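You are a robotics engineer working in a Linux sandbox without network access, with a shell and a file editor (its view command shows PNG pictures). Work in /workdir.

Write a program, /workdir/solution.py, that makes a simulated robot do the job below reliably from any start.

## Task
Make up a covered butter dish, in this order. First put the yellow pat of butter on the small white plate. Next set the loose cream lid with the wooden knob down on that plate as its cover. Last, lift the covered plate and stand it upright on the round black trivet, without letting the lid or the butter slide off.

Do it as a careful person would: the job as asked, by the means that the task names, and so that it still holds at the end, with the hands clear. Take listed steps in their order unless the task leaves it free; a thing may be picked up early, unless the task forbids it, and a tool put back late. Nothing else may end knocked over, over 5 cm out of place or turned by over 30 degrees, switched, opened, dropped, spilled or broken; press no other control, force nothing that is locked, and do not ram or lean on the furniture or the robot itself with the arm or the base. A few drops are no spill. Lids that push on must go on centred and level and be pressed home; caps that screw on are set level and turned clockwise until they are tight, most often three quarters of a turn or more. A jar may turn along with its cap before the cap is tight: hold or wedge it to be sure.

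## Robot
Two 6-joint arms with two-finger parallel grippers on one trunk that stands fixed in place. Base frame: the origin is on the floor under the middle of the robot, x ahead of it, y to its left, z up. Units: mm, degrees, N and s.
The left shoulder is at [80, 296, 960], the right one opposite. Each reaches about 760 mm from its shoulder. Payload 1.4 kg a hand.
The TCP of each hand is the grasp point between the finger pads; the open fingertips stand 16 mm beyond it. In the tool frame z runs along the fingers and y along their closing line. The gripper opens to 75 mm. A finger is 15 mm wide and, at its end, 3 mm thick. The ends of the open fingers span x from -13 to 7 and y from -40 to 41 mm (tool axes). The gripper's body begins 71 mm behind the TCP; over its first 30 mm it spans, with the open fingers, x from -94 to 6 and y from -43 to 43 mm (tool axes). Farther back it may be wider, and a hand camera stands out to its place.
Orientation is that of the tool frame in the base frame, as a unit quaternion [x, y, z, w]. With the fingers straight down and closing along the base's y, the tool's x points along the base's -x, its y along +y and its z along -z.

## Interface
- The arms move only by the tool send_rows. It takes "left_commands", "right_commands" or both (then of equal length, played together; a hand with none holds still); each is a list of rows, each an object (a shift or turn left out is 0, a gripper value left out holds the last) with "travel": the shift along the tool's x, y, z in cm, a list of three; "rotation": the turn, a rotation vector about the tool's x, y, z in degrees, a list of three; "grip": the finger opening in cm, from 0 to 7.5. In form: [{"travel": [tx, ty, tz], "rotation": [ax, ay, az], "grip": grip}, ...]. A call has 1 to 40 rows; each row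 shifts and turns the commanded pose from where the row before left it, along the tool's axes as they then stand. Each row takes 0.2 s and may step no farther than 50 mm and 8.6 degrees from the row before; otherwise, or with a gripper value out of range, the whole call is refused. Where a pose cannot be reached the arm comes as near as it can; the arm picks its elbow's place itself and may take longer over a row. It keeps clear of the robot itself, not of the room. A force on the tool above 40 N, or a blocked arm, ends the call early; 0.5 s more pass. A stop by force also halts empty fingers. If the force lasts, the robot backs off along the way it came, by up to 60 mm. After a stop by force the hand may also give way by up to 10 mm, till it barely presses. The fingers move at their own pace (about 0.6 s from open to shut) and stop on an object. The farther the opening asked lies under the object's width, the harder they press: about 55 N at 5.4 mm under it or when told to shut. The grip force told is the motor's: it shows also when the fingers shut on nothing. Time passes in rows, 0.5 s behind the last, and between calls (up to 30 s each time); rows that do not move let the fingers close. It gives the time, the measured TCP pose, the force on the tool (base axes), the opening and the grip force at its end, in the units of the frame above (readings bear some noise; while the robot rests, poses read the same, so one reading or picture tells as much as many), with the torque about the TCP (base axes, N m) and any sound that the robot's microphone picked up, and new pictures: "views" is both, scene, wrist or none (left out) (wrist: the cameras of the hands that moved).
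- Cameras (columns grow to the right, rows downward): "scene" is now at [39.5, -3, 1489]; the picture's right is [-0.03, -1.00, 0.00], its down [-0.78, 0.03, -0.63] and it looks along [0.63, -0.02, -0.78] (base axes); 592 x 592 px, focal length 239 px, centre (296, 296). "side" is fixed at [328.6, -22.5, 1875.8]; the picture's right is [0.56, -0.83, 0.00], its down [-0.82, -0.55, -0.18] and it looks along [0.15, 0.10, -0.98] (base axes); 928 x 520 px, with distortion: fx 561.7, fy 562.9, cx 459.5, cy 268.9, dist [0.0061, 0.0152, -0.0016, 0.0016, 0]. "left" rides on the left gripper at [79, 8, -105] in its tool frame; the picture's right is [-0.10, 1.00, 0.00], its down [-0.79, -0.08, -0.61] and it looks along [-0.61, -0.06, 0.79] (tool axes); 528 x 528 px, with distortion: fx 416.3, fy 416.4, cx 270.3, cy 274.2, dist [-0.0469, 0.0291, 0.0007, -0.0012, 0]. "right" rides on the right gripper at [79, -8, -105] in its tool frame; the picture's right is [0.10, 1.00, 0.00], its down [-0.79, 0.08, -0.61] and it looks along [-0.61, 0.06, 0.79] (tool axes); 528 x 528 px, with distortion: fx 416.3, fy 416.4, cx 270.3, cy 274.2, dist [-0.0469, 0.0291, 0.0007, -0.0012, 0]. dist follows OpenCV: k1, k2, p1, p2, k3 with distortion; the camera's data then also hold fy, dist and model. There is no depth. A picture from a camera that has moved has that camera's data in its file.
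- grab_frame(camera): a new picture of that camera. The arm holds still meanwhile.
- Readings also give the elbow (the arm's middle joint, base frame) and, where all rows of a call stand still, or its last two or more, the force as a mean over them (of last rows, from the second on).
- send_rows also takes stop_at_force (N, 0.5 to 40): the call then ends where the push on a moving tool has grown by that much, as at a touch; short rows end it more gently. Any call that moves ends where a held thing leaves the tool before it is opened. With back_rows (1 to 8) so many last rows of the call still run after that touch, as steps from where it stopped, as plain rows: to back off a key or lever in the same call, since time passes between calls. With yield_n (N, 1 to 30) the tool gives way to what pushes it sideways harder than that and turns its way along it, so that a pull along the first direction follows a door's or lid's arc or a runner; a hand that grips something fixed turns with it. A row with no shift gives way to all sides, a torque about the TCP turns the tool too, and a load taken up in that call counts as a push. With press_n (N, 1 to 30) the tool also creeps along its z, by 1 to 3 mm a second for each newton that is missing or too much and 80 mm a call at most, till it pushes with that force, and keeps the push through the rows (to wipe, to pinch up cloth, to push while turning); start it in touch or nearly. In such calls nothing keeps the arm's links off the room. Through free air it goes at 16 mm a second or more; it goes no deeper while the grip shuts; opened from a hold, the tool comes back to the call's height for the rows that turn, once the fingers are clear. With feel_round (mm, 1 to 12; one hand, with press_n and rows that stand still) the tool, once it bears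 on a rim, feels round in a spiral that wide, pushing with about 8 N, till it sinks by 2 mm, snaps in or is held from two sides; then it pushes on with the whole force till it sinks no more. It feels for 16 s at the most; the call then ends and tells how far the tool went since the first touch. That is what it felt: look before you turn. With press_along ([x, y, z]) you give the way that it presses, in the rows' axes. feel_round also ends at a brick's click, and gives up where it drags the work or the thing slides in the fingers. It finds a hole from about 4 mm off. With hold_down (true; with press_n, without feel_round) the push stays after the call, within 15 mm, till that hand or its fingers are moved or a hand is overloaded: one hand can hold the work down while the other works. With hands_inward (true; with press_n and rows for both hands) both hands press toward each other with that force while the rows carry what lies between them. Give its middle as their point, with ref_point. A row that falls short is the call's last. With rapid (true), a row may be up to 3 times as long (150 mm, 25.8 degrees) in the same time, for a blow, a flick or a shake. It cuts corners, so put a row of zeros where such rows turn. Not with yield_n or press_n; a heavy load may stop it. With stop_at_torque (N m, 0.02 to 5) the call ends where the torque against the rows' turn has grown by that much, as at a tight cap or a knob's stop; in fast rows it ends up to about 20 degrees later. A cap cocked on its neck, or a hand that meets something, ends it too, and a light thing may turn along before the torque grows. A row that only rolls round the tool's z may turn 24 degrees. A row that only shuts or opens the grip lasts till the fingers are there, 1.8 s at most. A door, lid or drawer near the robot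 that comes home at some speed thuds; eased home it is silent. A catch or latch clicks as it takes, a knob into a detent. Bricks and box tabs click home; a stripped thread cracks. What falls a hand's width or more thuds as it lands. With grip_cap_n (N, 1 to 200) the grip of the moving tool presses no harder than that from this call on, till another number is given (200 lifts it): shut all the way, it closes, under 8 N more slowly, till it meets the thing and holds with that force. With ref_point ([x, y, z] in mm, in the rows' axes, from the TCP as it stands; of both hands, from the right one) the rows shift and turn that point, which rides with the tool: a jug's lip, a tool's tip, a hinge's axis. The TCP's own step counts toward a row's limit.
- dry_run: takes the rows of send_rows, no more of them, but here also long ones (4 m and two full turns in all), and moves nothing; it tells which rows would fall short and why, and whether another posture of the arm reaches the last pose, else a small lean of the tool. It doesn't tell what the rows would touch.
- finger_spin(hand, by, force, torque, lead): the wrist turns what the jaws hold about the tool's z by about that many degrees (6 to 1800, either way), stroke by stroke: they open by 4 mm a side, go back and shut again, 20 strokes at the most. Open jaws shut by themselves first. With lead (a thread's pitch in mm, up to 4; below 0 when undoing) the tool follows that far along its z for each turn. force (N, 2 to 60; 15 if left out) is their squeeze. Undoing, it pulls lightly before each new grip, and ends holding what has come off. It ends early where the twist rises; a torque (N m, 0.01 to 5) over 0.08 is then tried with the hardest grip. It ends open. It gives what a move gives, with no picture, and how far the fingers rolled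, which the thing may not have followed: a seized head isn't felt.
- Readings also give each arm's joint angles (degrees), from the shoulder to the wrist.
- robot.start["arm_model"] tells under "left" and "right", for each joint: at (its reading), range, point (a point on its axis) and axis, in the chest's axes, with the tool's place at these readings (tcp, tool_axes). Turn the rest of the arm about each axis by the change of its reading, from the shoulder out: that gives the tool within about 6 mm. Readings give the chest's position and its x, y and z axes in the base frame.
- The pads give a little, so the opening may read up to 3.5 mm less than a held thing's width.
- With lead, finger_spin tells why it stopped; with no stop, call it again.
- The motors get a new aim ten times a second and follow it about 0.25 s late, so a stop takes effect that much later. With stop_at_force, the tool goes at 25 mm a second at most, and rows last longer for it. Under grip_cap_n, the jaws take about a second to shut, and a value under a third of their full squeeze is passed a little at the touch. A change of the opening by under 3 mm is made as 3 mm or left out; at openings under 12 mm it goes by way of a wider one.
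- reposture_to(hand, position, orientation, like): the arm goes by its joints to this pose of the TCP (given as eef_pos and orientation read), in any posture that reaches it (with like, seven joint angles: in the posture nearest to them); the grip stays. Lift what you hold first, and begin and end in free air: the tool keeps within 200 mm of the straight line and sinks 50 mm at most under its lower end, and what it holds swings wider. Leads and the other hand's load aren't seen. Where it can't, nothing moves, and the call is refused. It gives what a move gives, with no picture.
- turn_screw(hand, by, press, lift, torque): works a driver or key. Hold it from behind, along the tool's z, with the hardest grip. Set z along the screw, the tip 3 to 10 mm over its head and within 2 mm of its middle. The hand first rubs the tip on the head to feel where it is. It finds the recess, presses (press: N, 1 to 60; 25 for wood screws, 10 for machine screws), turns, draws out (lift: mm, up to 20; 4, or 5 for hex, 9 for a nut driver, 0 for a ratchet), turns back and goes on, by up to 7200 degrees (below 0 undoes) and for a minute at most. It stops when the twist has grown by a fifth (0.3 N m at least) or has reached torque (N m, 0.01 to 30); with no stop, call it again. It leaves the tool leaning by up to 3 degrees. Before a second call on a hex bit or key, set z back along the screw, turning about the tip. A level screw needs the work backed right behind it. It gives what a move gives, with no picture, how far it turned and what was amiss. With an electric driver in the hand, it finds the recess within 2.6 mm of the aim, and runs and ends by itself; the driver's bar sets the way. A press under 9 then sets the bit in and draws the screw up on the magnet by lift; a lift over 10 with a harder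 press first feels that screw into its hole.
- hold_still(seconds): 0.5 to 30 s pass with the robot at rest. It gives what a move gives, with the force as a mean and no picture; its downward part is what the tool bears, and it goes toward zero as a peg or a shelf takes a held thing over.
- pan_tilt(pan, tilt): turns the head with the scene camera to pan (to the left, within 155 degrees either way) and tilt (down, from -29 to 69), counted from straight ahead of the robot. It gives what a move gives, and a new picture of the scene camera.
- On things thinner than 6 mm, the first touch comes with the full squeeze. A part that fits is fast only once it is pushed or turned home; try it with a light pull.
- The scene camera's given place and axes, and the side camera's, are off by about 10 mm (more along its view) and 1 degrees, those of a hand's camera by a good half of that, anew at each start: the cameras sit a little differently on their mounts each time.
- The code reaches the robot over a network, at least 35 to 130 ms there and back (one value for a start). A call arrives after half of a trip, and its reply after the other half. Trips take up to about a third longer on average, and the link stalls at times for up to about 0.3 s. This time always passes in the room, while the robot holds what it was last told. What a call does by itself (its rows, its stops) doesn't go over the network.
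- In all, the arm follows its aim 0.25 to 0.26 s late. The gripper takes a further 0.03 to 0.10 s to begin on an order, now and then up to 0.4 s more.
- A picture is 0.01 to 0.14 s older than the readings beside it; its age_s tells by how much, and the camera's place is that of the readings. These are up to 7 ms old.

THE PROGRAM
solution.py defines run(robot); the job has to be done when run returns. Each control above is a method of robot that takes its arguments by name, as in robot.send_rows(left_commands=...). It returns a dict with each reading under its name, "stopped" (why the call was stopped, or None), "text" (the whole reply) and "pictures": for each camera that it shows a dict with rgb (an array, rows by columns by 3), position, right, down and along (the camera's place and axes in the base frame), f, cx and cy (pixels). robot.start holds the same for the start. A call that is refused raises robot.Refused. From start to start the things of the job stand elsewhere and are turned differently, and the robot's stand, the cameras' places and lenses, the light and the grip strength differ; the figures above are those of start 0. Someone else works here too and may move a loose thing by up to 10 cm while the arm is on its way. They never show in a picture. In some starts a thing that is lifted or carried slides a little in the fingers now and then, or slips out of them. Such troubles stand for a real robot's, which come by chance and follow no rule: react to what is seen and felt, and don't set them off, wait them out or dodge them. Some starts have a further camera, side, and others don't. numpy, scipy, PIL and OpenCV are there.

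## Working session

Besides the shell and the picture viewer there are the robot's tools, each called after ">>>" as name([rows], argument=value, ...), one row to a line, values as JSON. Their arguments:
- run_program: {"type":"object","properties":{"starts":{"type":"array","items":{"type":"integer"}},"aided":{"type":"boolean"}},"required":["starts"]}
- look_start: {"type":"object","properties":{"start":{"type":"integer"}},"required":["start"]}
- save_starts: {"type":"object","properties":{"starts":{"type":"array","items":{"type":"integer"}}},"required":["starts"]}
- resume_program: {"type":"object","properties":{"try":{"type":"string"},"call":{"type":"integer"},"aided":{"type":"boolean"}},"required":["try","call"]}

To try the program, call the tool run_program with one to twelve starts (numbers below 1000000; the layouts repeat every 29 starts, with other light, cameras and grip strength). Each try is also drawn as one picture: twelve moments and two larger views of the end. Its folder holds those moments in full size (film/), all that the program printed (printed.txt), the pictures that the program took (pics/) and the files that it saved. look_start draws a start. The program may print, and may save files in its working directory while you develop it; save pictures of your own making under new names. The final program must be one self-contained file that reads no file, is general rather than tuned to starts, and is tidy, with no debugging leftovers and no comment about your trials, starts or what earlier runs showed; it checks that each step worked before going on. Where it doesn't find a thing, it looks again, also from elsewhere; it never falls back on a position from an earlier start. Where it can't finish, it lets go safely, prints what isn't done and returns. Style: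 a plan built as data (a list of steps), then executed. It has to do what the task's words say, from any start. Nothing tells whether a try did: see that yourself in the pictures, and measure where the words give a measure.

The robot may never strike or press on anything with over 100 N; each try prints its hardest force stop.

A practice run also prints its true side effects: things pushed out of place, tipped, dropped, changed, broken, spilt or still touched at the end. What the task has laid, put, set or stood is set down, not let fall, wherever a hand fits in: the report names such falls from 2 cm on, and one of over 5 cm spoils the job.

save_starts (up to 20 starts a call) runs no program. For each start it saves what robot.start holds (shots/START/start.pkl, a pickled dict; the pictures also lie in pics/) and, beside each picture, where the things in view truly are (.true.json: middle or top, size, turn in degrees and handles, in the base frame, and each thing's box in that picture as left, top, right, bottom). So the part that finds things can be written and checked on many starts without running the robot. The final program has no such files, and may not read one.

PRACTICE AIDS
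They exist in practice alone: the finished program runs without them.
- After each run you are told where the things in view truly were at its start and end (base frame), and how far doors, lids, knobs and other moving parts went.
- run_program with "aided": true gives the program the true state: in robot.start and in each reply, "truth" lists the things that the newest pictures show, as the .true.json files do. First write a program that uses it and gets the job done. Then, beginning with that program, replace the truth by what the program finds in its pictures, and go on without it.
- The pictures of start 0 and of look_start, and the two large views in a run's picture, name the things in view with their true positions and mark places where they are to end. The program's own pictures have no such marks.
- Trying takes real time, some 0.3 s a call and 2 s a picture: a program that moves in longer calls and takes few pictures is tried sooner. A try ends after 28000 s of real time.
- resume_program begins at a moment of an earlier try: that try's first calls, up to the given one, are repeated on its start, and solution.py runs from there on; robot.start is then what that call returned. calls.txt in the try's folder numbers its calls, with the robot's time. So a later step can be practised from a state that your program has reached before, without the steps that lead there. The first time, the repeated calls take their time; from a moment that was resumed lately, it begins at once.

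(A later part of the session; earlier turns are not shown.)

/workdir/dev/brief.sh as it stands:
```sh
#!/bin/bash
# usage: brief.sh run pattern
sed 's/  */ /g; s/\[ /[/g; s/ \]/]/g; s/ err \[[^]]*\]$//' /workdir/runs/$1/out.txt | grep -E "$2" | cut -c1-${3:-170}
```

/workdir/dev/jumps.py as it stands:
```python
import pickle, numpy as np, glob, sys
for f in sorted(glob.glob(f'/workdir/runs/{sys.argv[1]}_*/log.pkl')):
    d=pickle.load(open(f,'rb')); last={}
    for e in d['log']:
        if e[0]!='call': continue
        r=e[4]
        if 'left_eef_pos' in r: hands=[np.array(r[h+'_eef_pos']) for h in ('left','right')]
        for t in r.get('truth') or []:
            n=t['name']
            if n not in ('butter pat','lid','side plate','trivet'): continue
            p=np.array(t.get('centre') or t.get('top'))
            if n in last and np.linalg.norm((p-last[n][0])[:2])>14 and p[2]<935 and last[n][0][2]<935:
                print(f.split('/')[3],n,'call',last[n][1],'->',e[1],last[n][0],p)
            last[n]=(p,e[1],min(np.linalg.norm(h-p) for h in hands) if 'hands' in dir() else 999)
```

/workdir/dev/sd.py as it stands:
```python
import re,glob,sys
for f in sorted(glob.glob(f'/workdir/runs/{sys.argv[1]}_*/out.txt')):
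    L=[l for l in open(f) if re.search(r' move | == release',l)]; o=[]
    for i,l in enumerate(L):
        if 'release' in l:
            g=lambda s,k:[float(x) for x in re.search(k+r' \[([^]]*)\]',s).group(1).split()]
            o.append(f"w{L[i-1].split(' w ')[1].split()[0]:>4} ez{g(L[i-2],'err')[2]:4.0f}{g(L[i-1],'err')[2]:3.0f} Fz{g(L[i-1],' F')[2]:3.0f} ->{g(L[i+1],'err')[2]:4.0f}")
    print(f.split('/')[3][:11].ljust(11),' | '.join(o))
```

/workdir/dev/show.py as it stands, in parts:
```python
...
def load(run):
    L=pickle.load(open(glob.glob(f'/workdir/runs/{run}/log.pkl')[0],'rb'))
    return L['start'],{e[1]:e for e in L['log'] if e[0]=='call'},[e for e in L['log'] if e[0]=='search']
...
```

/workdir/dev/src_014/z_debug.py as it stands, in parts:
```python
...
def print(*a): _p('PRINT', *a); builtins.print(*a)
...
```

>>> run_program(starts=[30,32,33,35,36,46,43,39,48,34], aided=true)

```text
start 30: the program ran to its end; ended at 261 s after 184 calls; force stops 0; side effects: none; picture: runs/016_start30/film.png
truly, at the start (base frame, mm): butter pat middle [517.0, -190.0, 921.0]; butter plate top [461.0, -23.0, 916.0], turned -179.0 degrees; lid middle [489.0, 170.0, 932.0], turned -90.0 degrees; side plate middle [461.0, -23.0, 920.0], turned -179.0 degrees; trivet top [756.0, -30.0, 928.0], turned 9.0 degrees; oven mode dial middle [374.0, -512.0, 817.0], turned to 0.0 degrees (shut 0.0, open 270.0); white pie dish middle [534.0, 420.0, 932.0], turned -90.0 degrees; cherry pie middle [534.0, 420.0, 939.0], turned -90.0 degrees; front left hob knob middle [538.0, -578.0, 924.0], turned to 0.0 degrees (shut 0.0, open 180.0); baking unit top drawer middle [631.0, 90.0, 744.0], slid to 0.0 (shut 0.0, open 420.0); back left hob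 knob middle [538.0, -668.0, 924.0], turned to 0.0 degrees (shut 0.0, open 180.0)
truly, at the end (base frame, mm): butter pat middle [757.0, -24.0, 945.0]; butter plate top [749.0, -31.0, 934.0], turned 171.0 degrees; lid middle [755.0, -27.0, 963.0], turned -126.0 degrees; side plate middle [749.0, -31.0, 938.0], turned 171.0 degrees; trivet top [756.0, -30.0, 928.0], turned 9.0 degrees; oven mode dial middle [374.0, -512.0, 817.0], turned to 0.0 degrees (shut 0.0, open 270.0); cherry pie middle [534.0, 420.0, 939.0], turned -90.0 degrees; white pie dish middle [534.0, 420.0, 932.0], turned -90.0 degrees; front left hob knob middle [538.0, -578.0, 924.0], turned to 0.0 degrees (shut 0.0, open 180.0); back left hob knob middle [538.0, -668.0, 924.0], turned to 0.0 degrees (shut 0.0, open 180.0); pastry strip middle [435.0, 747.0, 916.0]; pastry strip middle [482.0, 746.0, 916.0]; back right hob knob middle [538.0, -758.0, 924.0], turned to 0.0 degrees (shut 0.0, open 180.0); pastry strip middle [526.0, 750.0, 916.0]
truly, parts that move: oven mode dial turns from 0 (shut) to 270 (open) degrees: 0 at the start, 0 to 0 on the way, 0 at the end; front left hob knob turns from 0 (shut) to 180 (open) degrees: 0 at the start, 0 to 0 on the way, 0 at the end; baking unit top drawer slides from 0 (shut) to 420 (open) mm: 0 at the start, 0 to 0 on the way, 0 at the end; back left hob knob turns from 0 (shut) to 180 (open) degrees: 0 at the start, 0 to 0 on the way, 0 at the end; back right hob knob turns from 0 (shut) to 180 (open) degrees: 0 at the start, 0 to 0 on the way, 0 at the end
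Setback: the plate has tipped in the fingers
The covered dish is on the trivet.

start 32: the program ran to its end; ended at 201 s after 140 calls; force stops 0; side effects: none; picture: runs/016_start32/film.png
truly, at the start (base frame, mm): butter pat middle [445.0, -145.0, 921.0]; butter plate top [440.0, 77.0, 916.0], turned -137.0 degrees; lid middle [494.0, 270.0, 932.0], turned -90.0 degrees; side plate middle [440.0, 77.0, 920.0], turned -137.0 degrees; trivet top [811.0, 105.0, 928.0], turned 10.0 degrees; oven mode dial middle [274.0, -412.0, 817.0], turned to 0.0 degrees (shut 0.0, open 270.0); front left hob knob middle [438.0, -478.0, 924.0], turned to 0.0 degrees (shut 0.0, open 180.0); back left hob knob middle [438.0, -568.0, 924.0], turned to 0.0 degrees (shut 0.0, open 180.0); back right hob knob middle [438.0, -658.0, 924.0], turned to 0.0 degrees (shut 0.0, open 180.0); cherry pie middle [539.0, 520.0, 939.0], turned -90.0 degrees; white pie dish middle [539.0, 520.0, 932.0], turned -90.0 degrees; oven temperature dial middle [274.0, -752.0, 817.0], turned to 0.0 degrees (shut 0.0, open 260.0); front right hob knob middle [438.0, -748.0, 924.0], turned to 0.0 degrees (shut 0.0, open 180.0); baking unit top drawer middle [531.0, 190.0, 744.0], slid to 0.0 (shut 0.0, open 420.0); hob grate middle [674.0, -434.0, 931.0], turned -90.0 degrees
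truly, at the end (base frame, mm): butter pat middle [801.0, 105.0, 945.0]; butter plate top [802.0, 105.0, 934.0], turned -121.0 degrees; lid middle [802.0, 106.0, 963.0], turned -96.0 degrees; side plate middle [802.0, 105.0, 938.0], turned -121.0 degrees; trivet top [811.0, 105.0, 928.0], turned 10.0 degrees; oven mode dial middle [274.0, -412.0, 817.0], turned to 0.0 degrees (shut 0.0, open 270.0); front left hob knob middle [438.0, -478.0, 924.0], turned to 0.0 degrees (shut 0.0, open 180.0); back left hob knob middle [438.0, -568.0, 924.0], turned to 0.0 degrees (shut 0.0, open 180.0); back right hob knob middle [438.0, -658.0, 924.0], turned to 0.0 degrees (shut 0.0, open 180.0); cherry pie middle [539.0, 520.0, 939.0], turned -90.0 degrees; white pie dish middle [539.0, 520.0, 932.0], turned -90.0 degrees; oven temperature dial middle [274.0, -752.0, 817.0], turned to 0.0 degrees (shut 0.0, open 260.0); front right hob knob middle [438.0, -748.0, 924.0], turned to 0.0 degrees (shut 0.0, open 180.0); pastry strip middle [440.0, 847.0, 916.0]; hob grate middle [674.0, -434.0, 931.0], turned -90.0 degrees
truly, parts that move: oven mode dial turns from 0 (shut) to 270 (open) degrees: 0 at the start, 0 to 0 on the way, 0 at the end; front left hob knob turns from 0 (shut) to 180 (open) degrees: 0 at the start, 0 to 0 on the way, 0 at the end; back left hob knob turns from 0 (shut) to 180 (open) degrees: 0 at the start, 0 to 0 on the way, 0 at the end; back right hob knob turns from 0 (shut) to 180 (open) degrees: 0 at the start, 0 to 0 on the way, 0 at the end; oven temperature dial turns from 0 (shut) to 260 (open) degrees: 0 at the start, 0 to 0 on the way, 0 at the end; front right hob knob turns from 0 (shut) to 180 (open) degrees: 0 at the start, 0 to 0 on the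 way, 0 at the end; baking unit top drawer slides from 0 (shut) to 420 (open) mm: 0 at the start, 0 to 0 on the way, 0 at the end
The covered dish is on the trivet.

start 33: the program ran to its end; ended at 203 s after 140 calls; force stops 0; side effects: none; picture: runs/016_start33/film.png
truly, at the start (base frame, mm): butter pat middle [480.0, -54.0, 921.0]; butter plate top [485.0, 96.0, 916.0], turned -87.0 degrees; lid middle [483.0, 270.0, 932.0], turned -90.0 degrees; side plate middle [485.0, 96.0, 920.0], turned -87.0 degrees; trivet top [772.0, 115.0, 928.0], turned 27.0 degrees; oven mode dial middle [274.0, -412.0, 817.0], turned to 0.0 degrees (shut 0.0, open 270.0); front left hob knob middle [438.0, -478.0, 924.0], turned to 0.0 degrees (shut 0.0, open 180.0); back left hob knob middle [438.0, -568.0, 924.0], turned to 0.0 degrees (shut 0.0, open 180.0); back right hob knob middle [438.0, -658.0, 924.0], turned to 0.0 degrees (shut 0.0, open 180.0); cherry pie middle [528.0, 520.0, 939.0], turned -90.0 degrees; white pie dish middle [528.0, 520.0, 932.0], turned -90.0 degrees; baking unit top drawer middle [531.0, 190.0, 744.0], slid to 0.0 (shut 0.0, open 420.0)
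truly, at the end (base frame, mm): butter pat middle [769.0, 114.0, 945.0]; butter plate top [762.0, 118.0, 934.0], turned -78.0 degrees; lid middle [769.0, 122.0, 964.0], turned -101.0 degrees; side plate middle [762.0, 118.0, 938.0], turned -78.0 degrees; trivet top [772.0, 115.0, 928.0], turned 27.0 degrees; oven mode dial middle [274.0, -412.0, 817.0], turned to 0.0 degrees (shut 0.0, open 270.0); front left hob knob middle [438.0, -478.0, 924.0], turned to 0.0 degrees (shut 0.0, open 180.0); back left hob knob middle [438.0, -568.0, 924.0], turned to 0.0 degrees (shut 0.0, open 180.0); back right hob knob middle [438.0, -658.0, 924.0], turned to 0.0 degrees (shut 0.0, open 180.0); cherry pie middle [528.0, 520.0, 939.0], turned -90.0 degrees; white pie dish middle [528.0, 520.0, 932.0], turned -90.0 degrees; oven temperature dial middle [274.0, -752.0, 817.0], turned to 0.0 degrees (shut 0.0, open 260.0); front right hob knob middle [438.0, -748.0, 924.0], turned to 0.0 degrees (shut 0.0, open 180.0); pastry strip middle [428.0, 847.0, 916.0]
truly, parts that move: oven mode dial turns from 0 (shut) to 270 (open) degrees: 0 at the start, 0 to 0 on the way, 0 at the end; front left hob knob turns from 0 (shut) to 180 (open) degrees: 0 at the start, 0 to 0 on the way, 0 at the end; back left hob knob turns from 0 (shut) to 180 (open) degrees: 0 at the start, 0 to 0 on the way, 0 at the end; back right hob knob turns from 0 (shut) to 180 (open) degrees: 0 at the start, 0 to 0 on the way, 0 at the end; baking unit top drawer slides from 0 (shut) to 420 (open) mm: 0 at the start, 0 to 0 on the way, 0 at the end; oven temperature dial turns from 0 (shut) to 260 (open) degrees: 0 at the start, 0 to 0 on the way, 0 at the end; front right hob knob turns from 0 (shut) to 180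 (open) degrees: 0 at the start, 0 to 0 on the way, 0 at the end; baking unit middle drawer slides from 0 (shut) to 420 (open) mm: 0 at the start, 0 to 0 on the way, 0 at the end
Setback: the left arm was stopped: stopped in row 10 (left hand): the held thing left the tool; the commanded pose is now the measured one
The covered dish is on the trivet.

start 35: the program ran to its end; ended at 209 s after 143 calls; force stops 0; side effects: none; picture: runs/016_start35/film.png
truly, at the start (base frame, mm): butter pat middle [461.0, -151.0, 921.0]; butter plate top [440.0, 28.0, 916.0], turned -28.0 degrees; lid middle [462.0, 270.0, 932.0], turned -90.0 degrees; side plate middle [440.0, 28.0, 920.0], turned -28.0 degrees; trivet top [738.0, -18.0, 928.0], turned 138.0 degrees; oven mode dial middle [324.0, -412.0, 817.0], turned to 0.0 degrees (shut 0.0, open 270.0); front left hob knob middle [488.0, -478.0, 924.0], turned to 0.0 degrees (shut 0.0, open 180.0); baking unit top drawer middle [581.0, 190.0, 744.0], slid to 0.0 (shut 0.0, open 420.0); cherry pie middle [507.0, 520.0, 939.0], turned -90.0 degrees; back left hob knob middle [488.0, -568.0, 924.0], turned to 0.0 degrees (shut 0.0, open 180.0)
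truly, at the end (base frame, mm): butter pat middle [733.0, -21.0, 945.0]; butter plate top [731.0, -20.0, 934.0], turned -46.0 degrees; lid middle [734.0, -19.0, 963.0], turned -137.0 degrees; side plate middle [731.0, -20.0, 938.0], turned -46.0 degrees; trivet top [738.0, -18.0, 928.0], turned 138.0 degrees; oven mode dial middle [324.0, -412.0, 817.0], turned to 0.0 degrees (shut 0.0, open 270.0); front left hob knob middle [488.0, -478.0, 924.0], turned to 0.0 degrees (shut 0.0, open 180.0); cherry pie middle [507.0, 520.0, 939.0], turned -90.0 degrees; back left hob knob middle [488.0, -568.0, 924.0], turned to 0.0 degrees (shut 0.0, open 180.0); white pie dish middle [507.0, 520.0, 932.0], turned -90.0 degrees; back right hob knob middle [488.0, -658.0, 924.0], turned to 0.0 degrees (shut 0.0, open 180.0); oven temperature dial middle [324.0, -752.0, 817.0], turned to 0.0 degrees (shut 0.0, open 260.0); front right hob knob middle [488.0, -748.0, 924.0], turned to 0.0 degrees (shut 0.0, open 180.0)
truly, parts that move: oven mode dial turns from 0 (shut) to 270 (open) degrees: 0 at the start, 0 to 0 on the way, 0 at the end; front left hob knob turns from 0 (shut) to 180 (open) degrees: 0 at the start, 0 to 0 on the way, 0 at the end; baking unit top drawer slides from 0 (shut) to 420 (open) mm: 0 at the start, 0 to 0 on the way, 0 at the end; back left hob knob turns from 0 (shut) to 180 (open) degrees: 0 at the start, 0 to 0 on the way, 0 at the end; back right hob knob turns from 0 (shut) to 180 (open) degrees: 0 at the start, 0 to 0 on the way, 0 at the end; oven temperature dial turns from 0 (shut) to 260 (open) degrees: 0 at the start, 0 to 0 on the way, 0 at the end; front right hob knob turns from 0 (shut) to 180 (open) degrees: 0 at the start, 0 to 0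 on the way, 0 at the end
The covered dish is on the trivet.

start 36: the program ran to its end; ended at 211 s after 145 calls; force stops 0; side effects: none; picture: runs/016_start36/film.png
truly, at the start (base frame, mm): butter pat middle [580.0, -219.0, 921.0]; butter plate top [426.0, -70.0, 916.0], turned -19.0 degrees; lid middle [490.0, 144.0, 932.0], turned -90.0 degrees; side plate middle [426.0, -70.0, 920.0], turned -19.0 degrees; trivet top [801.0, -85.0, 928.0], turned 161.0 degrees; oven mode dial middle [324.0, -462.0, 817.0], turned to 0.0 degrees (shut 0.0, open 270.0); white pie dish middle [535.0, 394.0, 932.0], turned -90.0 degrees; cherry pie middle [535.0, 394.0, 939.0], turned -90.0 degrees; baking unit top drawer middle [581.0, 140.0, 744.0], slid to 0.0 (shut 0.0, open 420.0); front left hob knob middle [488.0, -528.0, 924.0], turned to 0.0 degrees (shut 0.0, open 180.0); back left hob knob middle [488.0, -618.0, 924.0], turned to 0.0 degrees (shut 0.0, open 180.0)
truly, at the end (base frame, mm): butter pat middle [799.0, -84.0, 945.0]; butter plate top [801.0, -84.0, 934.0], turned -35.0 degrees; lid middle [805.0, -82.0, 964.0], turned -127.0 degrees; side plate middle [801.0, -84.0, 938.0], turned -35.0 degrees; trivet top [801.0, -85.0, 928.0], turned 161.0 degrees; oven mode dial middle [324.0, -462.0, 817.0], turned to 0.0 degrees (shut 0.0, open 270.0); front left hob knob middle [488.0, -528.0, 924.0], turned to 0.0 degrees (shut 0.0, open 180.0); back left hob knob middle [488.0, -618.0, 924.0], turned to 0.0 degrees (shut 0.0, open 180.0); cherry pie middle [535.0, 394.0, 939.0], turned -90.0 degrees; white pie dish middle [535.0, 394.0, 932.0], turned -90.0 degrees; pastry strip middle [436.0, 721.0, 916.0]; back right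 hob knob middle [488.0, -708.0, 924.0], turned to 0.0 degrees (shut 0.0, open 180.0); pastry strip middle [483.0, 720.0, 916.0]; pastry strip middle [527.0, 724.0, 916.0]; oven temperature dial middle [324.0, -802.0, 817.0], turned to 0.0 degrees (shut 0.0, open 260.0); pastry strip middle [576.0, 721.0, 916.0]
truly, parts that move: oven mode dial turns from 0 (shut) to 270 (open) degrees: 0 at the start, 0 to 0 on the way, 0 at the end; baking unit top drawer slides from 0 (shut) to 420 (open) mm: 0 at the start, 0 to 0 on the way, 0 at the end; front left hob knob turns from 0 (shut) to 180 (open) degrees: 0 at the start, 0 to 0 on the way, 0 at the end; back left hob knob turns from 0 (shut) to 180 (open) degrees: 0 at the start, 0 to 0 on the way, 0 at the end; back right hob knob turns from 0 (shut) to 180 (open) degrees: 0 at the start, 0 to 0 on the way, 0 at the end; oven temperature dial turns from 0 (shut) to 260 (open) degrees: 0 at the start, 0 to 0 on the way, 0 at the end; front right hob knob turns from 0 (shut) to 180 (open) degrees: 0 at the start, 0 to 0 on the way, 0 at the end
The covered dish is on the trivet.

start 46: the program ran to its end; ended at 203 s after 143 calls; force stops 0; side effects: none; picture: runs/016_start46/film.png
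truly, at the start (base frame, mm): butter pat middle [614.0, -262.0, 921.0]; butter plate top [540.0, -73.0, 916.0], turned 99.0 degrees; lid middle [568.0, 120.0, 932.0], turned -90.0 degrees; side plate middle [540.0, -73.0, 920.0], turned 99.0 degrees; trivet top [823.0, -170.0, 928.0], turned 0.0 degrees; oven mode dial middle [324.0, -562.0, 817.0], turned to 0.0 degrees (shut 0.0, open 270.0); cherry pie middle [613.0, 370.0, 939.0], turned -90.0 degrees; baking unit top drawer middle [581.0, 40.0, 744.0], slid to 0.0 (shut 0.0, open 420.0); front left hob knob middle [488.0, -628.0, 924.0], turned to 0.0 degrees (shut 0.0, open 180.0)
truly, at the end (base frame, mm): butter pat middle [817.0, -167.0, 945.0]; butter plate top [818.0, -168.0, 934.0], turned 84.0 degrees; lid middle [822.0, -171.0, 963.0], turned -123.0 degrees; side plate middle [818.0, -168.0, 938.0], turned 84.0 degrees; trivet top [823.0, -170.0, 928.0], turned 0.0 degrees; oven mode dial middle [324.0, -562.0, 817.0], turned to 0.0 degrees (shut 0.0, open 270.0); front left hob knob middle [488.0, -628.0, 924.0], turned to 0.0 degrees (shut 0.0, open 180.0); back left hob knob middle [488.0, -718.0, 924.0], turned to 0.0 degrees (shut 0.0, open 180.0); pastry strip middle [514.0, 697.0, 916.0]; cherry pie middle [613.0, 370.0, 939.0], turned -90.0 degrees; white pie dish middle [613.0, 370.0, 932.0], turned -90.0 degrees; pastry strip middle [561.0, 696.0, 916.0]; back right hob knob middle [488.0, -808.0, 924.0], turned to 0.0 degrees (shut 0.0, open 180.0)
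truly, parts that move: oven mode dial turns from 0 (shut) to 270 (open) degrees: 0 at the start, 0 to 0 on the way, 0 at the end; baking unit top drawer slides from 0 (shut) to 420 (open) mm: 0 at the start, 0 to 0 on the way, 0 at the end; front left hob knob turns from 0 (shut) to 180 (open) degrees: 0 at the start, 0 to 0 on the way, 0 at the end; back left hob knob turns from 0 (shut) to 180 (open) degrees: 0 at the start, 0 to 0 on the way, 0 at the end; back right hob knob turns from 0 (shut) to 180 (open) degrees: 0 at the start, 0 to 0 on the way, 0 at the end; baking unit middle drawer slides from 0 (shut) to 420 (open) mm: 0 at the start, 0 to 0 on the way, 0 at the end
The covered dish is on the trivet.

start 43: the program ran to its end; ended at 198 s after 145 calls; force stops 0; side effects: none; picture: runs/016_start43/film.png
truly, at the start (base frame, mm): butter pat middle [552.0, -94.0, 921.0]; butter plate top [566.0, 205.0, 916.0], turned -174.0 degrees; lid middle [576.0, 370.0, 932.0], turned -90.0 degrees; side plate middle [566.0, 205.0, 920.0], turned -174.0 degrees; trivet top [788.0, 185.0, 928.0], turned 66.0 degrees; oven mode dial middle [474.0, -312.0, 817.0], turned to 0.0 degrees (shut 0.0, open 270.0); front left hob knob middle [638.0, -378.0, 924.0], turned to 0.0 degrees (shut 0.0, open 180.0); baking unit top drawer middle [731.0, 290.0, 744.0], slid to 0.0 (shut 0.0, open 420.0); white pie dish middle [621.0, 620.0, 932.0], turned -90.0 degrees; cherry pie middle [621.0, 620.0, 939.0], turned -90.0 degrees; trivet middle [788.0, 185.0, 919.0], turned 66.0 degrees; oven door middle [503.0, -482.0, 530.0], turned to -0.0 degrees (shut 0.0, open 88.0)
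truly, at the end (base frame, mm): butter pat middle [784.0, 179.0, 945.0]; butter plate top [786.0, 182.0, 934.0], turned -171.0 degrees; lid middle [792.0, 180.0, 964.0], turned -101.0 degrees; side plate middle [786.0, 182.0, 938.0], turned -171.0 degrees; trivet top [788.0, 185.0, 928.0], turned 66.0 degrees; oven mode dial middle [474.0, -312.0, 817.0], turned to 0.0 degrees (shut 0.0, open 270.0); oven temperature dial middle [474.0, -652.0, 817.0], turned to 0.0 degrees (shut 0.0, open 260.0); back left hob knob middle [638.0, -468.0, 924.0], turned to 0.0 degrees (shut 0.0, open 180.0); front left hob knob middle [638.0, -378.0, 924.0], turned to 0.0 degrees (shut 0.0, open 180.0); back right hob knob middle [638.0, -558.0, 924.0], turned to 0.0 degrees (shut 0.0, open 180.0); cherry pie middle [621.0, 620.0, 939.0], turned -90.0 degrees; white pie dish middle [621.0, 620.0, 932.0], turned -90.0 degrees
truly, parts that move: oven mode dial turns from 0 (shut) to 270 (open) degrees: 0 at the start, 0 to 0 on the way, 0 at the end; front left hob knob turns from 0 (shut) to 180 (open) degrees: 0 at the start, 0 to 0 on the way, 0 at the end; baking unit top drawer slides from 0 (shut) to 420 (open) mm: 0 at the start, 0 to 0 on the way, 0 at the end; oven door turns from 0 (shut) to 88 (open) degrees: -0 at the start, -0 to -0 on the way, -0 at the end; oven temperature dial turns from 0 (shut) to 260 (open) degrees: 0 at the start, 0 to 0 on the way, 0 at the end; back left hob knob turns from 0 (shut) to 180 (open) degrees: 0 at the start, 0 to 0 on the way, 0 at the end; back right hob knob turns from 0 (shut) to 180 (open) degrees: 0 at the start, 0 to 0 on the way, 0 at the end
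The covered dish is on the trivet.

start 39: the program ran to its end; ended at 227 s after 158 calls; force stops 0; side effects: none; picture: runs/016_start39/film.png
truly, at the start (base frame, mm): butter pat middle [644.0, -353.0, 921.0]; butter plate top [448.0, -149.0, 916.0], turned -108.0 degrees; lid middle [541.0, 20.0, 932.0], turned -90.0 degrees; side plate middle [448.0, -149.0, 920.0], turned -108.0 degrees; trivet top [835.0, -220.0, 928.0], turned -109.0 degrees; white pie dish middle [586.0, 270.0, 932.0], turned -90.0 degrees; cherry pie middle [586.0, 270.0, 939.0], turned -90.0 degrees; oven mode dial middle [324.0, -662.0, 817.0], turned to 0.0 degrees (shut 0.0, open 270.0); front left hob knob middle [488.0, -728.0, 924.0], turned to 0.0 degrees (shut 0.0, open 180.0); pastry strip middle [578.0, 600.0, 916.0]; pastry strip middle [627.0, 597.0, 916.0]
truly, at the end (base frame, mm): butter pat middle [831.0, -219.0, 945.0]; butter plate top [832.0, -218.0, 934.0], turned -122.0 degrees; lid middle [831.0, -219.0, 964.0], turned -122.0 degrees; side plate middle [832.0, -218.0, 938.0], turned -122.0 degrees; trivet top [835.0, -220.0, 928.0], turned -109.0 degrees; oven mode dial middle [324.0, -662.0, 817.0], turned to 0.0 degrees (shut 0.0, open 270.0); pastry strip middle [487.0, 597.0, 916.0]; pastry strip middle [534.0, 596.0, 916.0]; front left hob knob middle [488.0, -728.0, 924.0], turned to 0.0 degrees (shut 0.0, open 180.0); pastry strip middle [578.0, 600.0, 916.0]; cherry pie middle [586.0, 270.0, 939.0], turned -90.0 degrees; white pie dish middle [586.0, 270.0, 932.0], turned -90.0 degrees; pastry strip middle [627.0, 597.0, 916.0]
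truly, parts that move: oven mode dial turns from 0 (shut) to 270 (open) degrees: 0 at the start, 0 to 0 on the way, 0 at the end; front left hob knob turns from 0 (shut) to 180 (open) degrees: 0 at the start, 0 to 0 on the way, 0 at the end; back left hob knob turns from 0 (shut) to 180 (open) degrees: 0 at the start, 0 to 0 on the way, 0 at the end; baking unit top drawer slides from 0 (shut) to 420 (open) mm: 0 at the start, 0 to 0 on the way, 0 at the end
The covered dish is on the trivet.

start 48: the program ran to its end; ended at 209 s after 142 calls; force stops 0; side effects: none; picture: runs/016_start48/film.png
truly, at the start (base frame, mm): butter pat middle [414.0, -430.0, 921.0]; butter plate top [530.0, -222.0, 916.0], turned -9.0 degrees; lid middle [490.0, 51.0, 932.0], turned -90.0 degrees; side plate middle [530.0, -222.0, 920.0], turned -9.0 degrees; trivet top [824.0, -169.0, 928.0], turned 23.0 degrees; oven mode dial middle [324.0, -662.0, 817.0], turned to 0.0 degrees (shut 0.0, open 270.0); white pie dish middle [535.0, 301.0, 932.0], turned -90.0 degrees; cherry pie middle [535.0, 301.0, 939.0], turned -90.0 degrees; front left hob knob middle [488.0, -728.0, 924.0], turned to 0.0 degrees (shut 0.0, open 180.0); back left hob knob middle [488.0, -818.0, 924.0], turned to 0.0 degrees (shut 0.0, open 180.0); back right hob knob middle [488.0, -908.0, 924.0], turned to 0.0 degrees (shut 0.0, open 180.0); oven door middle [353.0, -832.0, 530.0], turned to -0.0 degrees (shut 0.0, open 88.0); baking unit top drawer middle [581.0, -60.0, 744.0], slid to 0.0 (shut 0.0, open 420.0)
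truly, at the end (base frame, mm): butter pat middle [819.0, -163.0, 945.0]; butter plate top [821.0, -167.0, 934.0], turned -8.0 degrees; lid middle [822.0, -165.0, 963.0], turned -118.0 degrees; side plate middle [821.0, -167.0, 938.0], turned -8.0 degrees; trivet top [824.0, -169.0, 928.0], turned 23.0 degrees; pastry strip middle [436.0, 628.0, 916.0]; oven mode dial middle [324.0, -662.0, 817.0], turned to 0.0 degrees (shut 0.0, open 270.0); pastry strip middle [483.0, 627.0, 916.0]; cherry pie middle [535.0, 301.0, 939.0], turned -90.0 degrees; white pie dish middle [535.0, 301.0, 932.0], turned -90.0 degrees; pastry strip middle [527.0, 631.0, 916.0]; front left hob knob middle [488.0, -728.0, 924.0], turned to 0.0 degrees (shut 0.0, open 180.0); pastry strip middle [576.0, 628.0, 916.0]; baking sheet middle [600.0, 629.0, 919.0], turned 0.0 degrees; pastry strip middle [624.0, 625.0, 916.0]; back left hob knob middle [488.0, -818.0, 924.0], turned to 0.0 degrees (shut 0.0, open 180.0)
truly, parts that move: oven mode dial turns from 0 (shut) to 270 (open) degrees: 0 at the start, 0 to 0 on the way, 0 at the end; front left hob knob turns from 0 (shut) to 180 (open) degrees: 0 at the start, 0 to 0 on the way, 0 at the end; back left hob knob turns from 0 (shut) to 180 (open) degrees: 0 at the start, 0 to 0 on the way, 0 at the end; back right hob knob turns from 0 (shut) to 180 (open) degrees: 0 at the start, 0 to 0 on the way, 0 at the end; oven door turns from 0 (shut) to 88 (open) degrees: -0 at the start, -0 to -0 on the way, -0 at the end; baking unit top drawer slides from 0 (shut) to 420 (open) mm: 0 at the start, 0 to 0 on the way, 0 at the end
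The covered dish is on the trivet.

start 34: the program ran to its end; ended at 247 s after 175 calls; force stops 0; side effects: none; picture: runs/016_start34/film.png
truly, at the start (base frame, mm): butter pat middle [617.0, 20.0, 921.0]; butter plate top [432.0, 186.0, 916.0], turned 163.0 degrees; lid middle [523.0, 370.0, 932.0], turned -90.0 degrees; side plate middle [432.0, 186.0, 920.0], turned 163.0 degrees; trivet top [794.0, 168.0, 928.0], turned -163.0 degrees; back left hob knob middle [438.0, -468.0, 924.0], turned to 0.0 degrees (shut 0.0, open 180.0); front left hob knob middle [438.0, -378.0, 924.0], turned to 0.0 degrees (shut 0.0, open 180.0); back right hob knob middle [438.0, -558.0, 924.0], turned to 0.0 degrees (shut 0.0, open 180.0); oven mode dial middle [274.0, -312.0, 817.0], turned to 0.0 degrees (shut 0.0, open 270.0); oven temperature dial middle [274.0, -652.0, 817.0], turned to 0.0 degrees (shut 0.0, open 260.0); front right hob knob middle [438.0, -648.0, 924.0], turned to 0.0 degrees (shut 0.0, open 180.0); baking unit top drawer middle [531.0, 290.0, 744.0], slid to 0.0 (shut 0.0, open 420.0); cherry pie middle [568.0, 620.0, 939.0], turned -90.0 degrees; white pie dish middle [568.0, 620.0, 932.0], turned -90.0 degrees
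truly, at the end (base frame, mm): butter pat middle [786.0, 167.0, 945.0]; butter plate top [785.0, 165.0, 934.0], turned 169.0 degrees; lid middle [781.0, 165.0, 963.0], turned -106.0 degrees; side plate middle [785.0, 165.0, 938.0], turned 169.0 degrees; trivet top [794.0, 168.0, 928.0], turned -163.0 degrees; back left hob knob middle [438.0, -468.0, 924.0], turned to 0.0 degrees (shut 0.0, open 180.0); front left hob knob middle [438.0, -378.0, 924.0], turned to 0.0 degrees (shut 0.0, open 180.0); back right hob knob middle [438.0, -558.0, 924.0], turned to 0.0 degrees (shut 0.0, open 180.0); oven mode dial middle [274.0, -312.0, 817.0], turned to 0.0 degrees (shut 0.0, open 270.0); oven temperature dial middle [274.0, -652.0, 817.0], turned to 0.0 degrees (shut 0.0, open 260.0); front right hob knob middle [438.0, -648.0, 924.0], turned to 0.0 degrees (shut 0.0, open 180.0); cherry pie middle [568.0, 620.0, 939.0], turned -90.0 degrees; white pie dish middle [568.0, 620.0, 932.0], turned -90.0 degrees; baking unit top drawer middle [531.0, 290.0, 744.0], slid to 0.0 (shut 0.0, open 420.0)
truly, parts that move: back left hob knob turns from 0 (shut) to 180 (open) degrees: 0 at the start, 0 to 0 on the way, 0 at the end; front left hob knob turns from 0 (shut) to 180 (open) degrees: 0 at the start, 0 to 0 on the way, 0 at the end; back right hob knob turns from 0 (shut) to 180 (open) degrees: 0 at the start, 0 to 0 on the way, 0 at the end; oven mode dial turns from 0 (shut) to 270 (open) degrees: 0 at the start, 0 to 0 on the way, 0 at the end; oven temperature dial turns from 0 (shut) to 260 (open) degrees: 0 at the start, 0 to 0 on the way, 0 at the end; front right hob knob turns from 0 (shut) to 180 (open) degrees: 0 at the start, 0 to 0 on the way, 0 at the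 end; baking unit top drawer slides from 0 (shut) to 420 (open) mm: 0 at the start, 0 to 0 on the way, 0 at the end
Setback: the left arm was stopped: stopped in row 8 (left hand): the held thing left the tool; the commanded pose is now the measured one
The covered dish is on the trivet.
```

```bash
cd /workdir/dev; python sd.py 016; python jumps.py 016; echo; ./brief.sh 016_start30 '==|!!|PRINT|hold|grip' 190 | sed -n '/stand the/,$p'
```

```text
016_start30 w42.7 ez  -0  1 Fz  1 ->  -4 | w20.5 ez   1  2 Fz  2 ->   0 | w 0.6 ez  -1  4 Fz  3 -> -16 | w 1.0 ez   1 -0 Fz  3 ->  -7
016_start32 w36.9 ez  -0 -0 Fz  0 ->  -1 | w20.4 ez   1  2 Fz  3 ->  -5 | w 2.1 ez  -3  3 Fz  1 ->   4
016_start33 w43.5 ez  -3  3 Fz  2 ->  -3 | w 0.0 ez  -2  1 Fz  1 ->  -3 | w 1.6 ez  -2  2 Fz  2 ->  -7
016_start34 w13.1 ez  -3  2 Fz -2 ->   0 | w36.2 ez   1  0 Fz  2 ->  -1 | w20.2 ez  -1  0 Fz  4 ->  -3 | w 2.2 ez  -2  2 Fz -0 ->  -1
016_start35 w37.7 ez   0  3 Fz  4 ->  -5 | w20.4 ez  -0  1 Fz  5 ->  -1 | w 1.7 ez   0  2 Fz  2 ->  -5
016_start36 w43.9 ez  -1  1 Fz  3 ->  -2 | w20.6 ez   0  2 Fz  1 ->  -2 | w 1.7 ez   0  4 Fz  1 ->  -1
016_start39 w36.1 ez   0  1 Fz  1 ->   2 | w20.0 ez  -1  0 Fz  1 ->   1 | w 1.8 ez   2  2 Fz  2 ->   2
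016_start43 w36.3 ez  -2  0 Fz  4 ->   0 | w20.0 ez   3  1 Fz  1 ->   4 | w 2.2 ez   1  3 Fz  2 ->  -6
016_start46 w37.7 ez   0 -0 Fz  0 ->  -3 | w20.4 ez  -3  2 Fz  2 ->  -0 | w 2.2 ez  -3  3 Fz  3 ->  -4
016_start48 w42.6 ez   0  2 Fz  4 ->  -3 | w19.9 ez   0 -0 Fz  3 ->  -5 | w 2.3 ez  -2  4 Fz -1 ->  -4
016_start30 butter pat call 122 -> 123 [472.  -4. 927.] [454. -17. 927.]
016_start30 side plate call 122 -> 123 [465. -13. 920.] [447. -26. 920.]

86 == take ['stand the covered plate on the trivet']
87 grip (75,) 74.5 0.0 t 129.7
90 grip (40,) 40.7 0.1 t 137.9
93 grip (28,) 27.7 0.0 t 143.7
109 grip (16,) 14.6 0.2 t 157.0
113 grip (0, 200) 2.0 51.0 t 161.5
113 == carry []
PRINT Setback: the plate has tipped in the fingers
121 == release []
122 grip (16,) 15.8 1.2 t 176.3
125 == survey []
128 == take ['stand the covered plate on the trivet']
129 grip (75,) 74.5 0.1 t 192.9
132 grip (40,) 39.6 0.0 t 199.3
135 grip (28,) 27.6 0.1 t 204.7
145 grip (16,) 15.6 0.0 t 212.4
148 grip (0, 200) 1.8 51.3 t 216.0
148 == carry []
153 hold [-2.7 21. 80.2] up [0.3 49.7 -28.5] at [443.1 -32.1 940.1] tilt 2.4 (2) -true [-3.9 -7.1 -3.9] True
156 hold [-2.8 20.8 80.1] up [0.3 49.7 -28.5] at [487.4 -22.4 936.5] tilt 2.8 (2) -true [-2.6 -10.4 -3.5] True
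159 hold [-2.7 19.9 82.3] up [0.3 50. -28.1] at [538.3 -17.2 933.2] tilt 2.8 (2) -true [-5.7 -9.2 -3.8] True
162 hold [-2.7 19.9 82.9] up [0.1 50. -28.] at [592. -16.3 938.3] tilt 1.7 (1) -true [-2. -12.3 -0.7] True
165 hold [-2.9 20.1 83.3] up [0.2 49.8 -28.3] at [646.2 -21.4 940.2] tilt 0.8 (1) -true [-1.8 -12.4 0.2] True
168 hold [-3.4 16.5 87.7] up [-0.1 50.9 -26.4] at [702.1 -32. 934.5] tilt 2.6 (3) -true [-3.9 -15. -0.5] True
171 hold [-3.7 16.7 88.1] up [0.3 50.7 -26.7] at [750.3 -45. 937.8] tilt 0.3 (0) -true [-3.7 -16. -0.2] True
174 hold [-3.9 16.7 88.3] up [0.4 50.7 -26.7] at [750.1 -44.7 936.7] tilt 0.3 (1) -true [-3.9 -15.7 -0.3] True
177 == release []
178 grip (16,) 16.0 0.2 t 245.5
181 == survey []
PRINT The covered dish is on the trivet.
```

```bash
cd /workdir/dev; ./brief.sh 016_start33 '==|!!|PRINT|hold|grip|note' 170 | tail -32; echo; ./brief.sh 016_start34 '==|!!|PRINT|hold|grip' 170 | grep -B5 -A6 '!!'
```

```text
100 note lid 0.78 [495.9 101.1 919.1] inn [-0.6 -1.6 -0.4] 0.7 -true [7.9 -1.9 -4.9]
100 note plate 0.77 [493.3 94.3 905.4] inn [0.2 -0.9 -1.] 0.4 -true [8.3 -1.7 -4.6]
101 grip (16,) 16.3 0.0 t 152.6
103 note lid 0.74 [495.8 101. 918.8] inn [0.4 -0.6 0.2] 0.7 -true [7.8 -2. -5.2]
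103 note plate 0.75 [493.3 93.8 905.2] inn [0.2 -1. -1.] 0.2 -true [8.3 -2.2 -4.8]
104 grip (0, 200) 2.5 57.8 t 156.4
104 == carry []
108 note trivet 0.85 [774.6 112.1 905.2] inn [-0.1 0.1 -0.4] 0.2 -true [2.6 -2.9 -4.8]
108 hold [3.2 -23.9 88.6] up [0. -49.4 -29.1] at [497.2 87.4 932.8] tilt 2.5 (2) -true [7.2 -4.6 -8.2] True
111 note trivet 0.86 [774.7 112. 905.2] inn [0.3 -0.1 -0.] 0.2 -true [2.7 -3. -4.8]
111 hold [2.9 -24.1 89.8] up [0.1 -49.4 -29.] at [547.5 82.4 923.1] tilt 3.5 (3) -true [9.5 -2.6 -7.9] True
114 note trivet 0.84 [774.8 112.1 905.3] inn [0.2 0.1 0.] 0.2 -true [2.8 -2.9 -4.7]
114 hold [2.8 -24.1 90.5] up [-0. -49.4 -29.] at [593.9 84.3 921.4] tilt 3.0 (3) -true [10.9 -2.7 -7.6] True
117 note trivet 0.83 [774.3 112.7 905.4] inn [-0.3 0.7 -0.1] 0.3 -true [2.3 -2.3 -4.6]
117 hold [2.6 -24.1 90.9] up [0. -49.4 -29.] at [641.6 89.8 925.3] tilt 2.4 (3) -true [11.6 -3.2 -5.7] True
120 note trivet 0.69 [774.2 113. 905.5] inn [-0.1 0.4 0.] 0.2 -true [2.2 -2. -4.5]
120 hold [2.5 -23.9 90.9] up [0.1 -49.5 -28.9] at [686.8 94.7 926.4] tilt 1.7 (2) -true [11.8 -3.3 -5.6] True
123 note trivet 0.75 [774. 113.1 905.5] inn [-0.6 0. -0.8] 0.4 -true [2. -1.9 -4.5]
123 hold [2.6 -24.3 90.9] up [0.2 -49.3 -29.1] at [731. 102.9 927.6] tilt 0.9 (1) -true [12. -5.1 -4.4] True
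126 note trivet 0.71 [774.3 113. 905.5] inn [0.5 -0.1 0.] 0.3 -true [2.3 -2. -4.5]
126 hold [2.7 -24.5 91.] up [-0. -49.2 -29.3] at [773.1 114.4 928.6] tilt 0.5 (1) -true [12.1 -3.6 -4.4] True
131 note trivet 0.74 [774.5 112.9 905.5] inn [0.4 0. -0.4] 0.4 -true [2.5 -2.1 -4.5]
131 hold [2.7 -24.1 90.9] up [-0.1 -49.4 -29.1] at [775. 114.5 934.4] tilt 0.1 (0) -true [12. -4.5 -4.6] True
133 == release []
134 grip (16,) 15.6 0.1 t 187.0
137 note lid 0.79 [777. 122. 937.2] inn [-0. 0.8 1.9] 0.8 -true [8. 0. -4.8]
137 note plate 0.90 [771.3 117.6 923.6] inn [-5.1 5.6 -0.2] 0.9 -true [9.3 -0.4 -4.4]
137 == survey []
140 note trivet 0.91 [775.5 111.8 905.7] inn [-0.6 -1.2 2.1] 0.6 -true [3.5 -3.2 -4.3]
140 note plate 0.89 [768. 116. 923.8] inn [-5.2 -2.6 -1.5] 0.8 -true [6. -2. -4.2]
140 note lid 0.82 [777.1 119.6 937.4] inn [3.6 0.6 -0.7] 0.8 -true [8.1 -2.4 -4.6]
PRINT The covered dish is on the trivet.

3 grip (75,) 74.9 0.0 t 7.0
6 grip (70,) 70.1 0.0 t 14.1
20 grip (0, 3.5) 36.8 3.6 t 32.6
20 == carry []
23 hold [13.2 -0. 16.4] up [-42.2 0.2 -38.7] at [617.5 26.6 944.3] tilt 0.8 (None) -true [1.5 6.6 4.3] True
24 !! [('stopped', 'stopped in row 8 (left hand): the held thing left the tool; the commanded pose is now the measured one')]
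PRINT Setback: the left arm was stopped: stopped in row 8 (left hand): the held thing left the tool; the commanded pose is now the measured one
25 == release []
26 grip (16.0,) 16.0 0.1 t 40.7
29 == survey []
32 == take ['put the butter on the plate']
33 grip (75,) 74.9 0.0 t 59.2
```

```bash
cd /workdir/dev; ./brief.sh 016_start30 '^1(09|1[0-9]|2[0-4]) ' 190 | grep -v 'fit trivet'; echo; ./brief.sh 016_start33 '^10[3-8] ' 190| grep -v 'fit trivet';  python - <<'E'
import pickle
d=pickle.load(open('/workdir/runs/016_start30/log.pkl','rb'))
for e in d['log']:
    if e[0]=='call' and 112<=e[1]<=125:
        r=e[4]; print(e[1],e[2],r.get('time_s'),r.get('right_opening'),[(t['name'][:6],t.get('centre'),t.get('tilt')) for t in r.get('truth') or [] if t['name'] in('side plate','lid')])
E
```

```text
109 grip (16,) 14.6 0.2 t 157.0
110 move r [392 -72 931] by [9 0 -6] err [-1.7 -0.7 -1.2] 0.5 F [-4. -0.5 1.5] w 14.6 m84
111 move r [392 -72 931] by [2 1 1] err [1.4 0.1 0.8] 0.6 F [-1.6 -0.2 3.3] w 14.6 m84
112 fit lid 1 0.71 [455.5 -26.3 922.9] tilt 0.4 -true [-2.5 -5.3 -0.1]
112 note lid 0.71 [455.5 -26.8 923.5] inn [-0.4 1.2 -0.7] 0.4 -true [-2.5 -5.8 0.5]
112 fit plate 1 0.83 [458.9 -28.2 909.7] tilt 0.4 -true [-2.1 -5.2 -0.3]
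112 note plate 0.83 [458.8 -28.9 909.7] inn [0. 1.5 -0.2] 0.4 -true [-2.2 -5.9 -0.3]
113 grip (0, 200) 2.0 51.0 t 161.5
113 == carry []
114 move r [391 -73 966] by [0 0 37] err [7.3 -2.1 12.9] 3.2 F [0.5 1. -5.1] w 1.2 m98
115 move r [391 -73 966] by [-7 2 -13] err [3.7 -0.6 6.5] 1.4 F [2.8 -0.9 -1.6] w 1.0 m98
116 move r [391 -73 966] by [-4 1 -7] err [0.8 -0.1 2.1] 0.2 F [1.5 -0.5 -1.4] w 1.0 m98
117 fit plate 1 0.54 [447.8 -24.4 918.2] tilt 22.3 -true [-15.2 -6.4 -2.8]
119 move r [392 -74 938] by [0 -1 -30] err [-1.3 0.4 3.2] 0.4 F [-0.3 1.2 1.1] w 0.6 m85
120 move r [392 -74 938] by [1 0 -3] err [-0.3 -0. -0.6] 0.1 F [-5.4 2.8 0.] w 0.5 m85
121 move r [392 -74 931] by [-2 0 -10] err [-0.6 0.7 3.9] 1.6 F [-0.7 1.4 3.3] w 0.6 m82
121 == release []
122 grip (16,) 15.8 1.2 t 176.3
123 move r [365 -92 948] by [-30 0 18] err [-10.7 0.3 -16.3] 4.5 F [2.6 -0.2 -0.4] w 15.6 m68
124 move r [312 -128 1001] by [-54 -1 70] err [-2.6 0.6 -5.1] 0.9 F [0.4 0.7 -2.3] w 15.6 m68

103 fit lid 1 0.74 [496.3 100.6 919.2] tilt 0.7 -true [8.3 -2.4 -4.8]
103 note lid 0.74 [495.8 101. 918.8] inn [0.4 -0.6 0.2] 0.7 -true [7.8 -2. -5.2]
103 fit plate 1 0.75 [493.4 93.5 904.3] tilt 0.2 -true [8.4 -2.5 -5.7]
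103 note plate 0.75 [493.3 93.8 905.2] inn [0.2 -1. -1.] 0.2 -true [8.3 -2.2 -4.8]
104 grip (0, 200) 2.5 57.8 t 156.4
104 == carry []
105 move l [418 129 959] by [0 0 36] err [3.2 -0.1 6.8] 1.3 F [-0.9 0.2 -3.6] w 1.8 m95
106 move l [418 129 959] by [-3 0 -7] err [1.4 -0.4 1.7] 0.3 F [0.1 0.6 0.4] w 1.8 m95
107 fit plate 1 0.57 [497.2 87.5 932.7] tilt 2.5 -true [7.2 -4.5 -8.3]
108 note trivet 0.85 [774.6 112.1 905.2] inn [-0.1 0.1 -0.4] 0.2 -true [2.6 -2.9 -4.8]
108 hold [3.2 -23.9 88.6] up [0. -49.4 -29.1] at [497.2 87.4 932.8] tilt 2.5 (2) -true [7.2 -4.6 -8.2] True
112 grab_frame None None [('lid', [458.0, -21.0, 945.0], 0), ('side p', [461.0, -23.0, 920.0], 0)]
113 send_rows 161.5 2.0 [('lid', [457.0, -19.0, 947.0], 2), ('side p', [461.0, -22.0, 921.0], 2)]
114 send_rows 164.7 1.2 [('lid', [480.0, -5.0, 957.0], 22), ('side p', [466.0, -17.0, 936.0], 22)]
115 send_rows 166.5 1.0 [('lid', [477.0, -7.0, 955.0], 19), ('side p', [464.0, -17.0, 933.0], 19)]
116 send_rows 167.4 1.0 [('lid', [475.0, -8.0, 954.0], 17), ('side p', [463.0, -18.0, 931.0], 17)]
117 grab_frame None None [('lid', [475.0, -8.0, 954.0], 17), ('side p', [463.0, -18.0, 931.0], 17)]
118 send_rows 169.7 1.0 [('lid', [475.0, -8.0, 954.0], 17), ('side p', [463.0, -18.0, 931.0], 17)]
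119 send_rows 172.6 0.6 [('lid', [472.0, -7.0, 948.0], 4), ('side p', [464.0, -14.0, 923.0], 4)]
120 send_rows 173.4 0.5 [('lid', [472.0, -6.0, 947.0], 1), ('side p', [465.0, -13.0, 921.0], 2)]
121 send_rows 175.2 0.6 [('lid', [470.0, -8.0, 947.0], 2), ('side p', [465.0, -13.0, 921.0], 2)]
122 send_rows 176.3 15.8 [('lid', [471.0, -7.0, 946.0], 1), ('side p', [465.0, -13.0, 920.0], 0)]
123 send_rows 178.3 15.6 [('lid', [453.0, -20.0, 946.0], 1), ('side p', [447.0, -26.0, 920.0], 0)]
124 send_rows 180.2 15.6 [('lid', [453.0, -20.0, 946.0], 1), ('side p', [447.0, -26.0, 920.0], 0)]
125 grab_frame None None [('lid', [453.0, -20.0, 946.0], 1), ('side p', [447.0, -26.0, 920.0], 0)]
```

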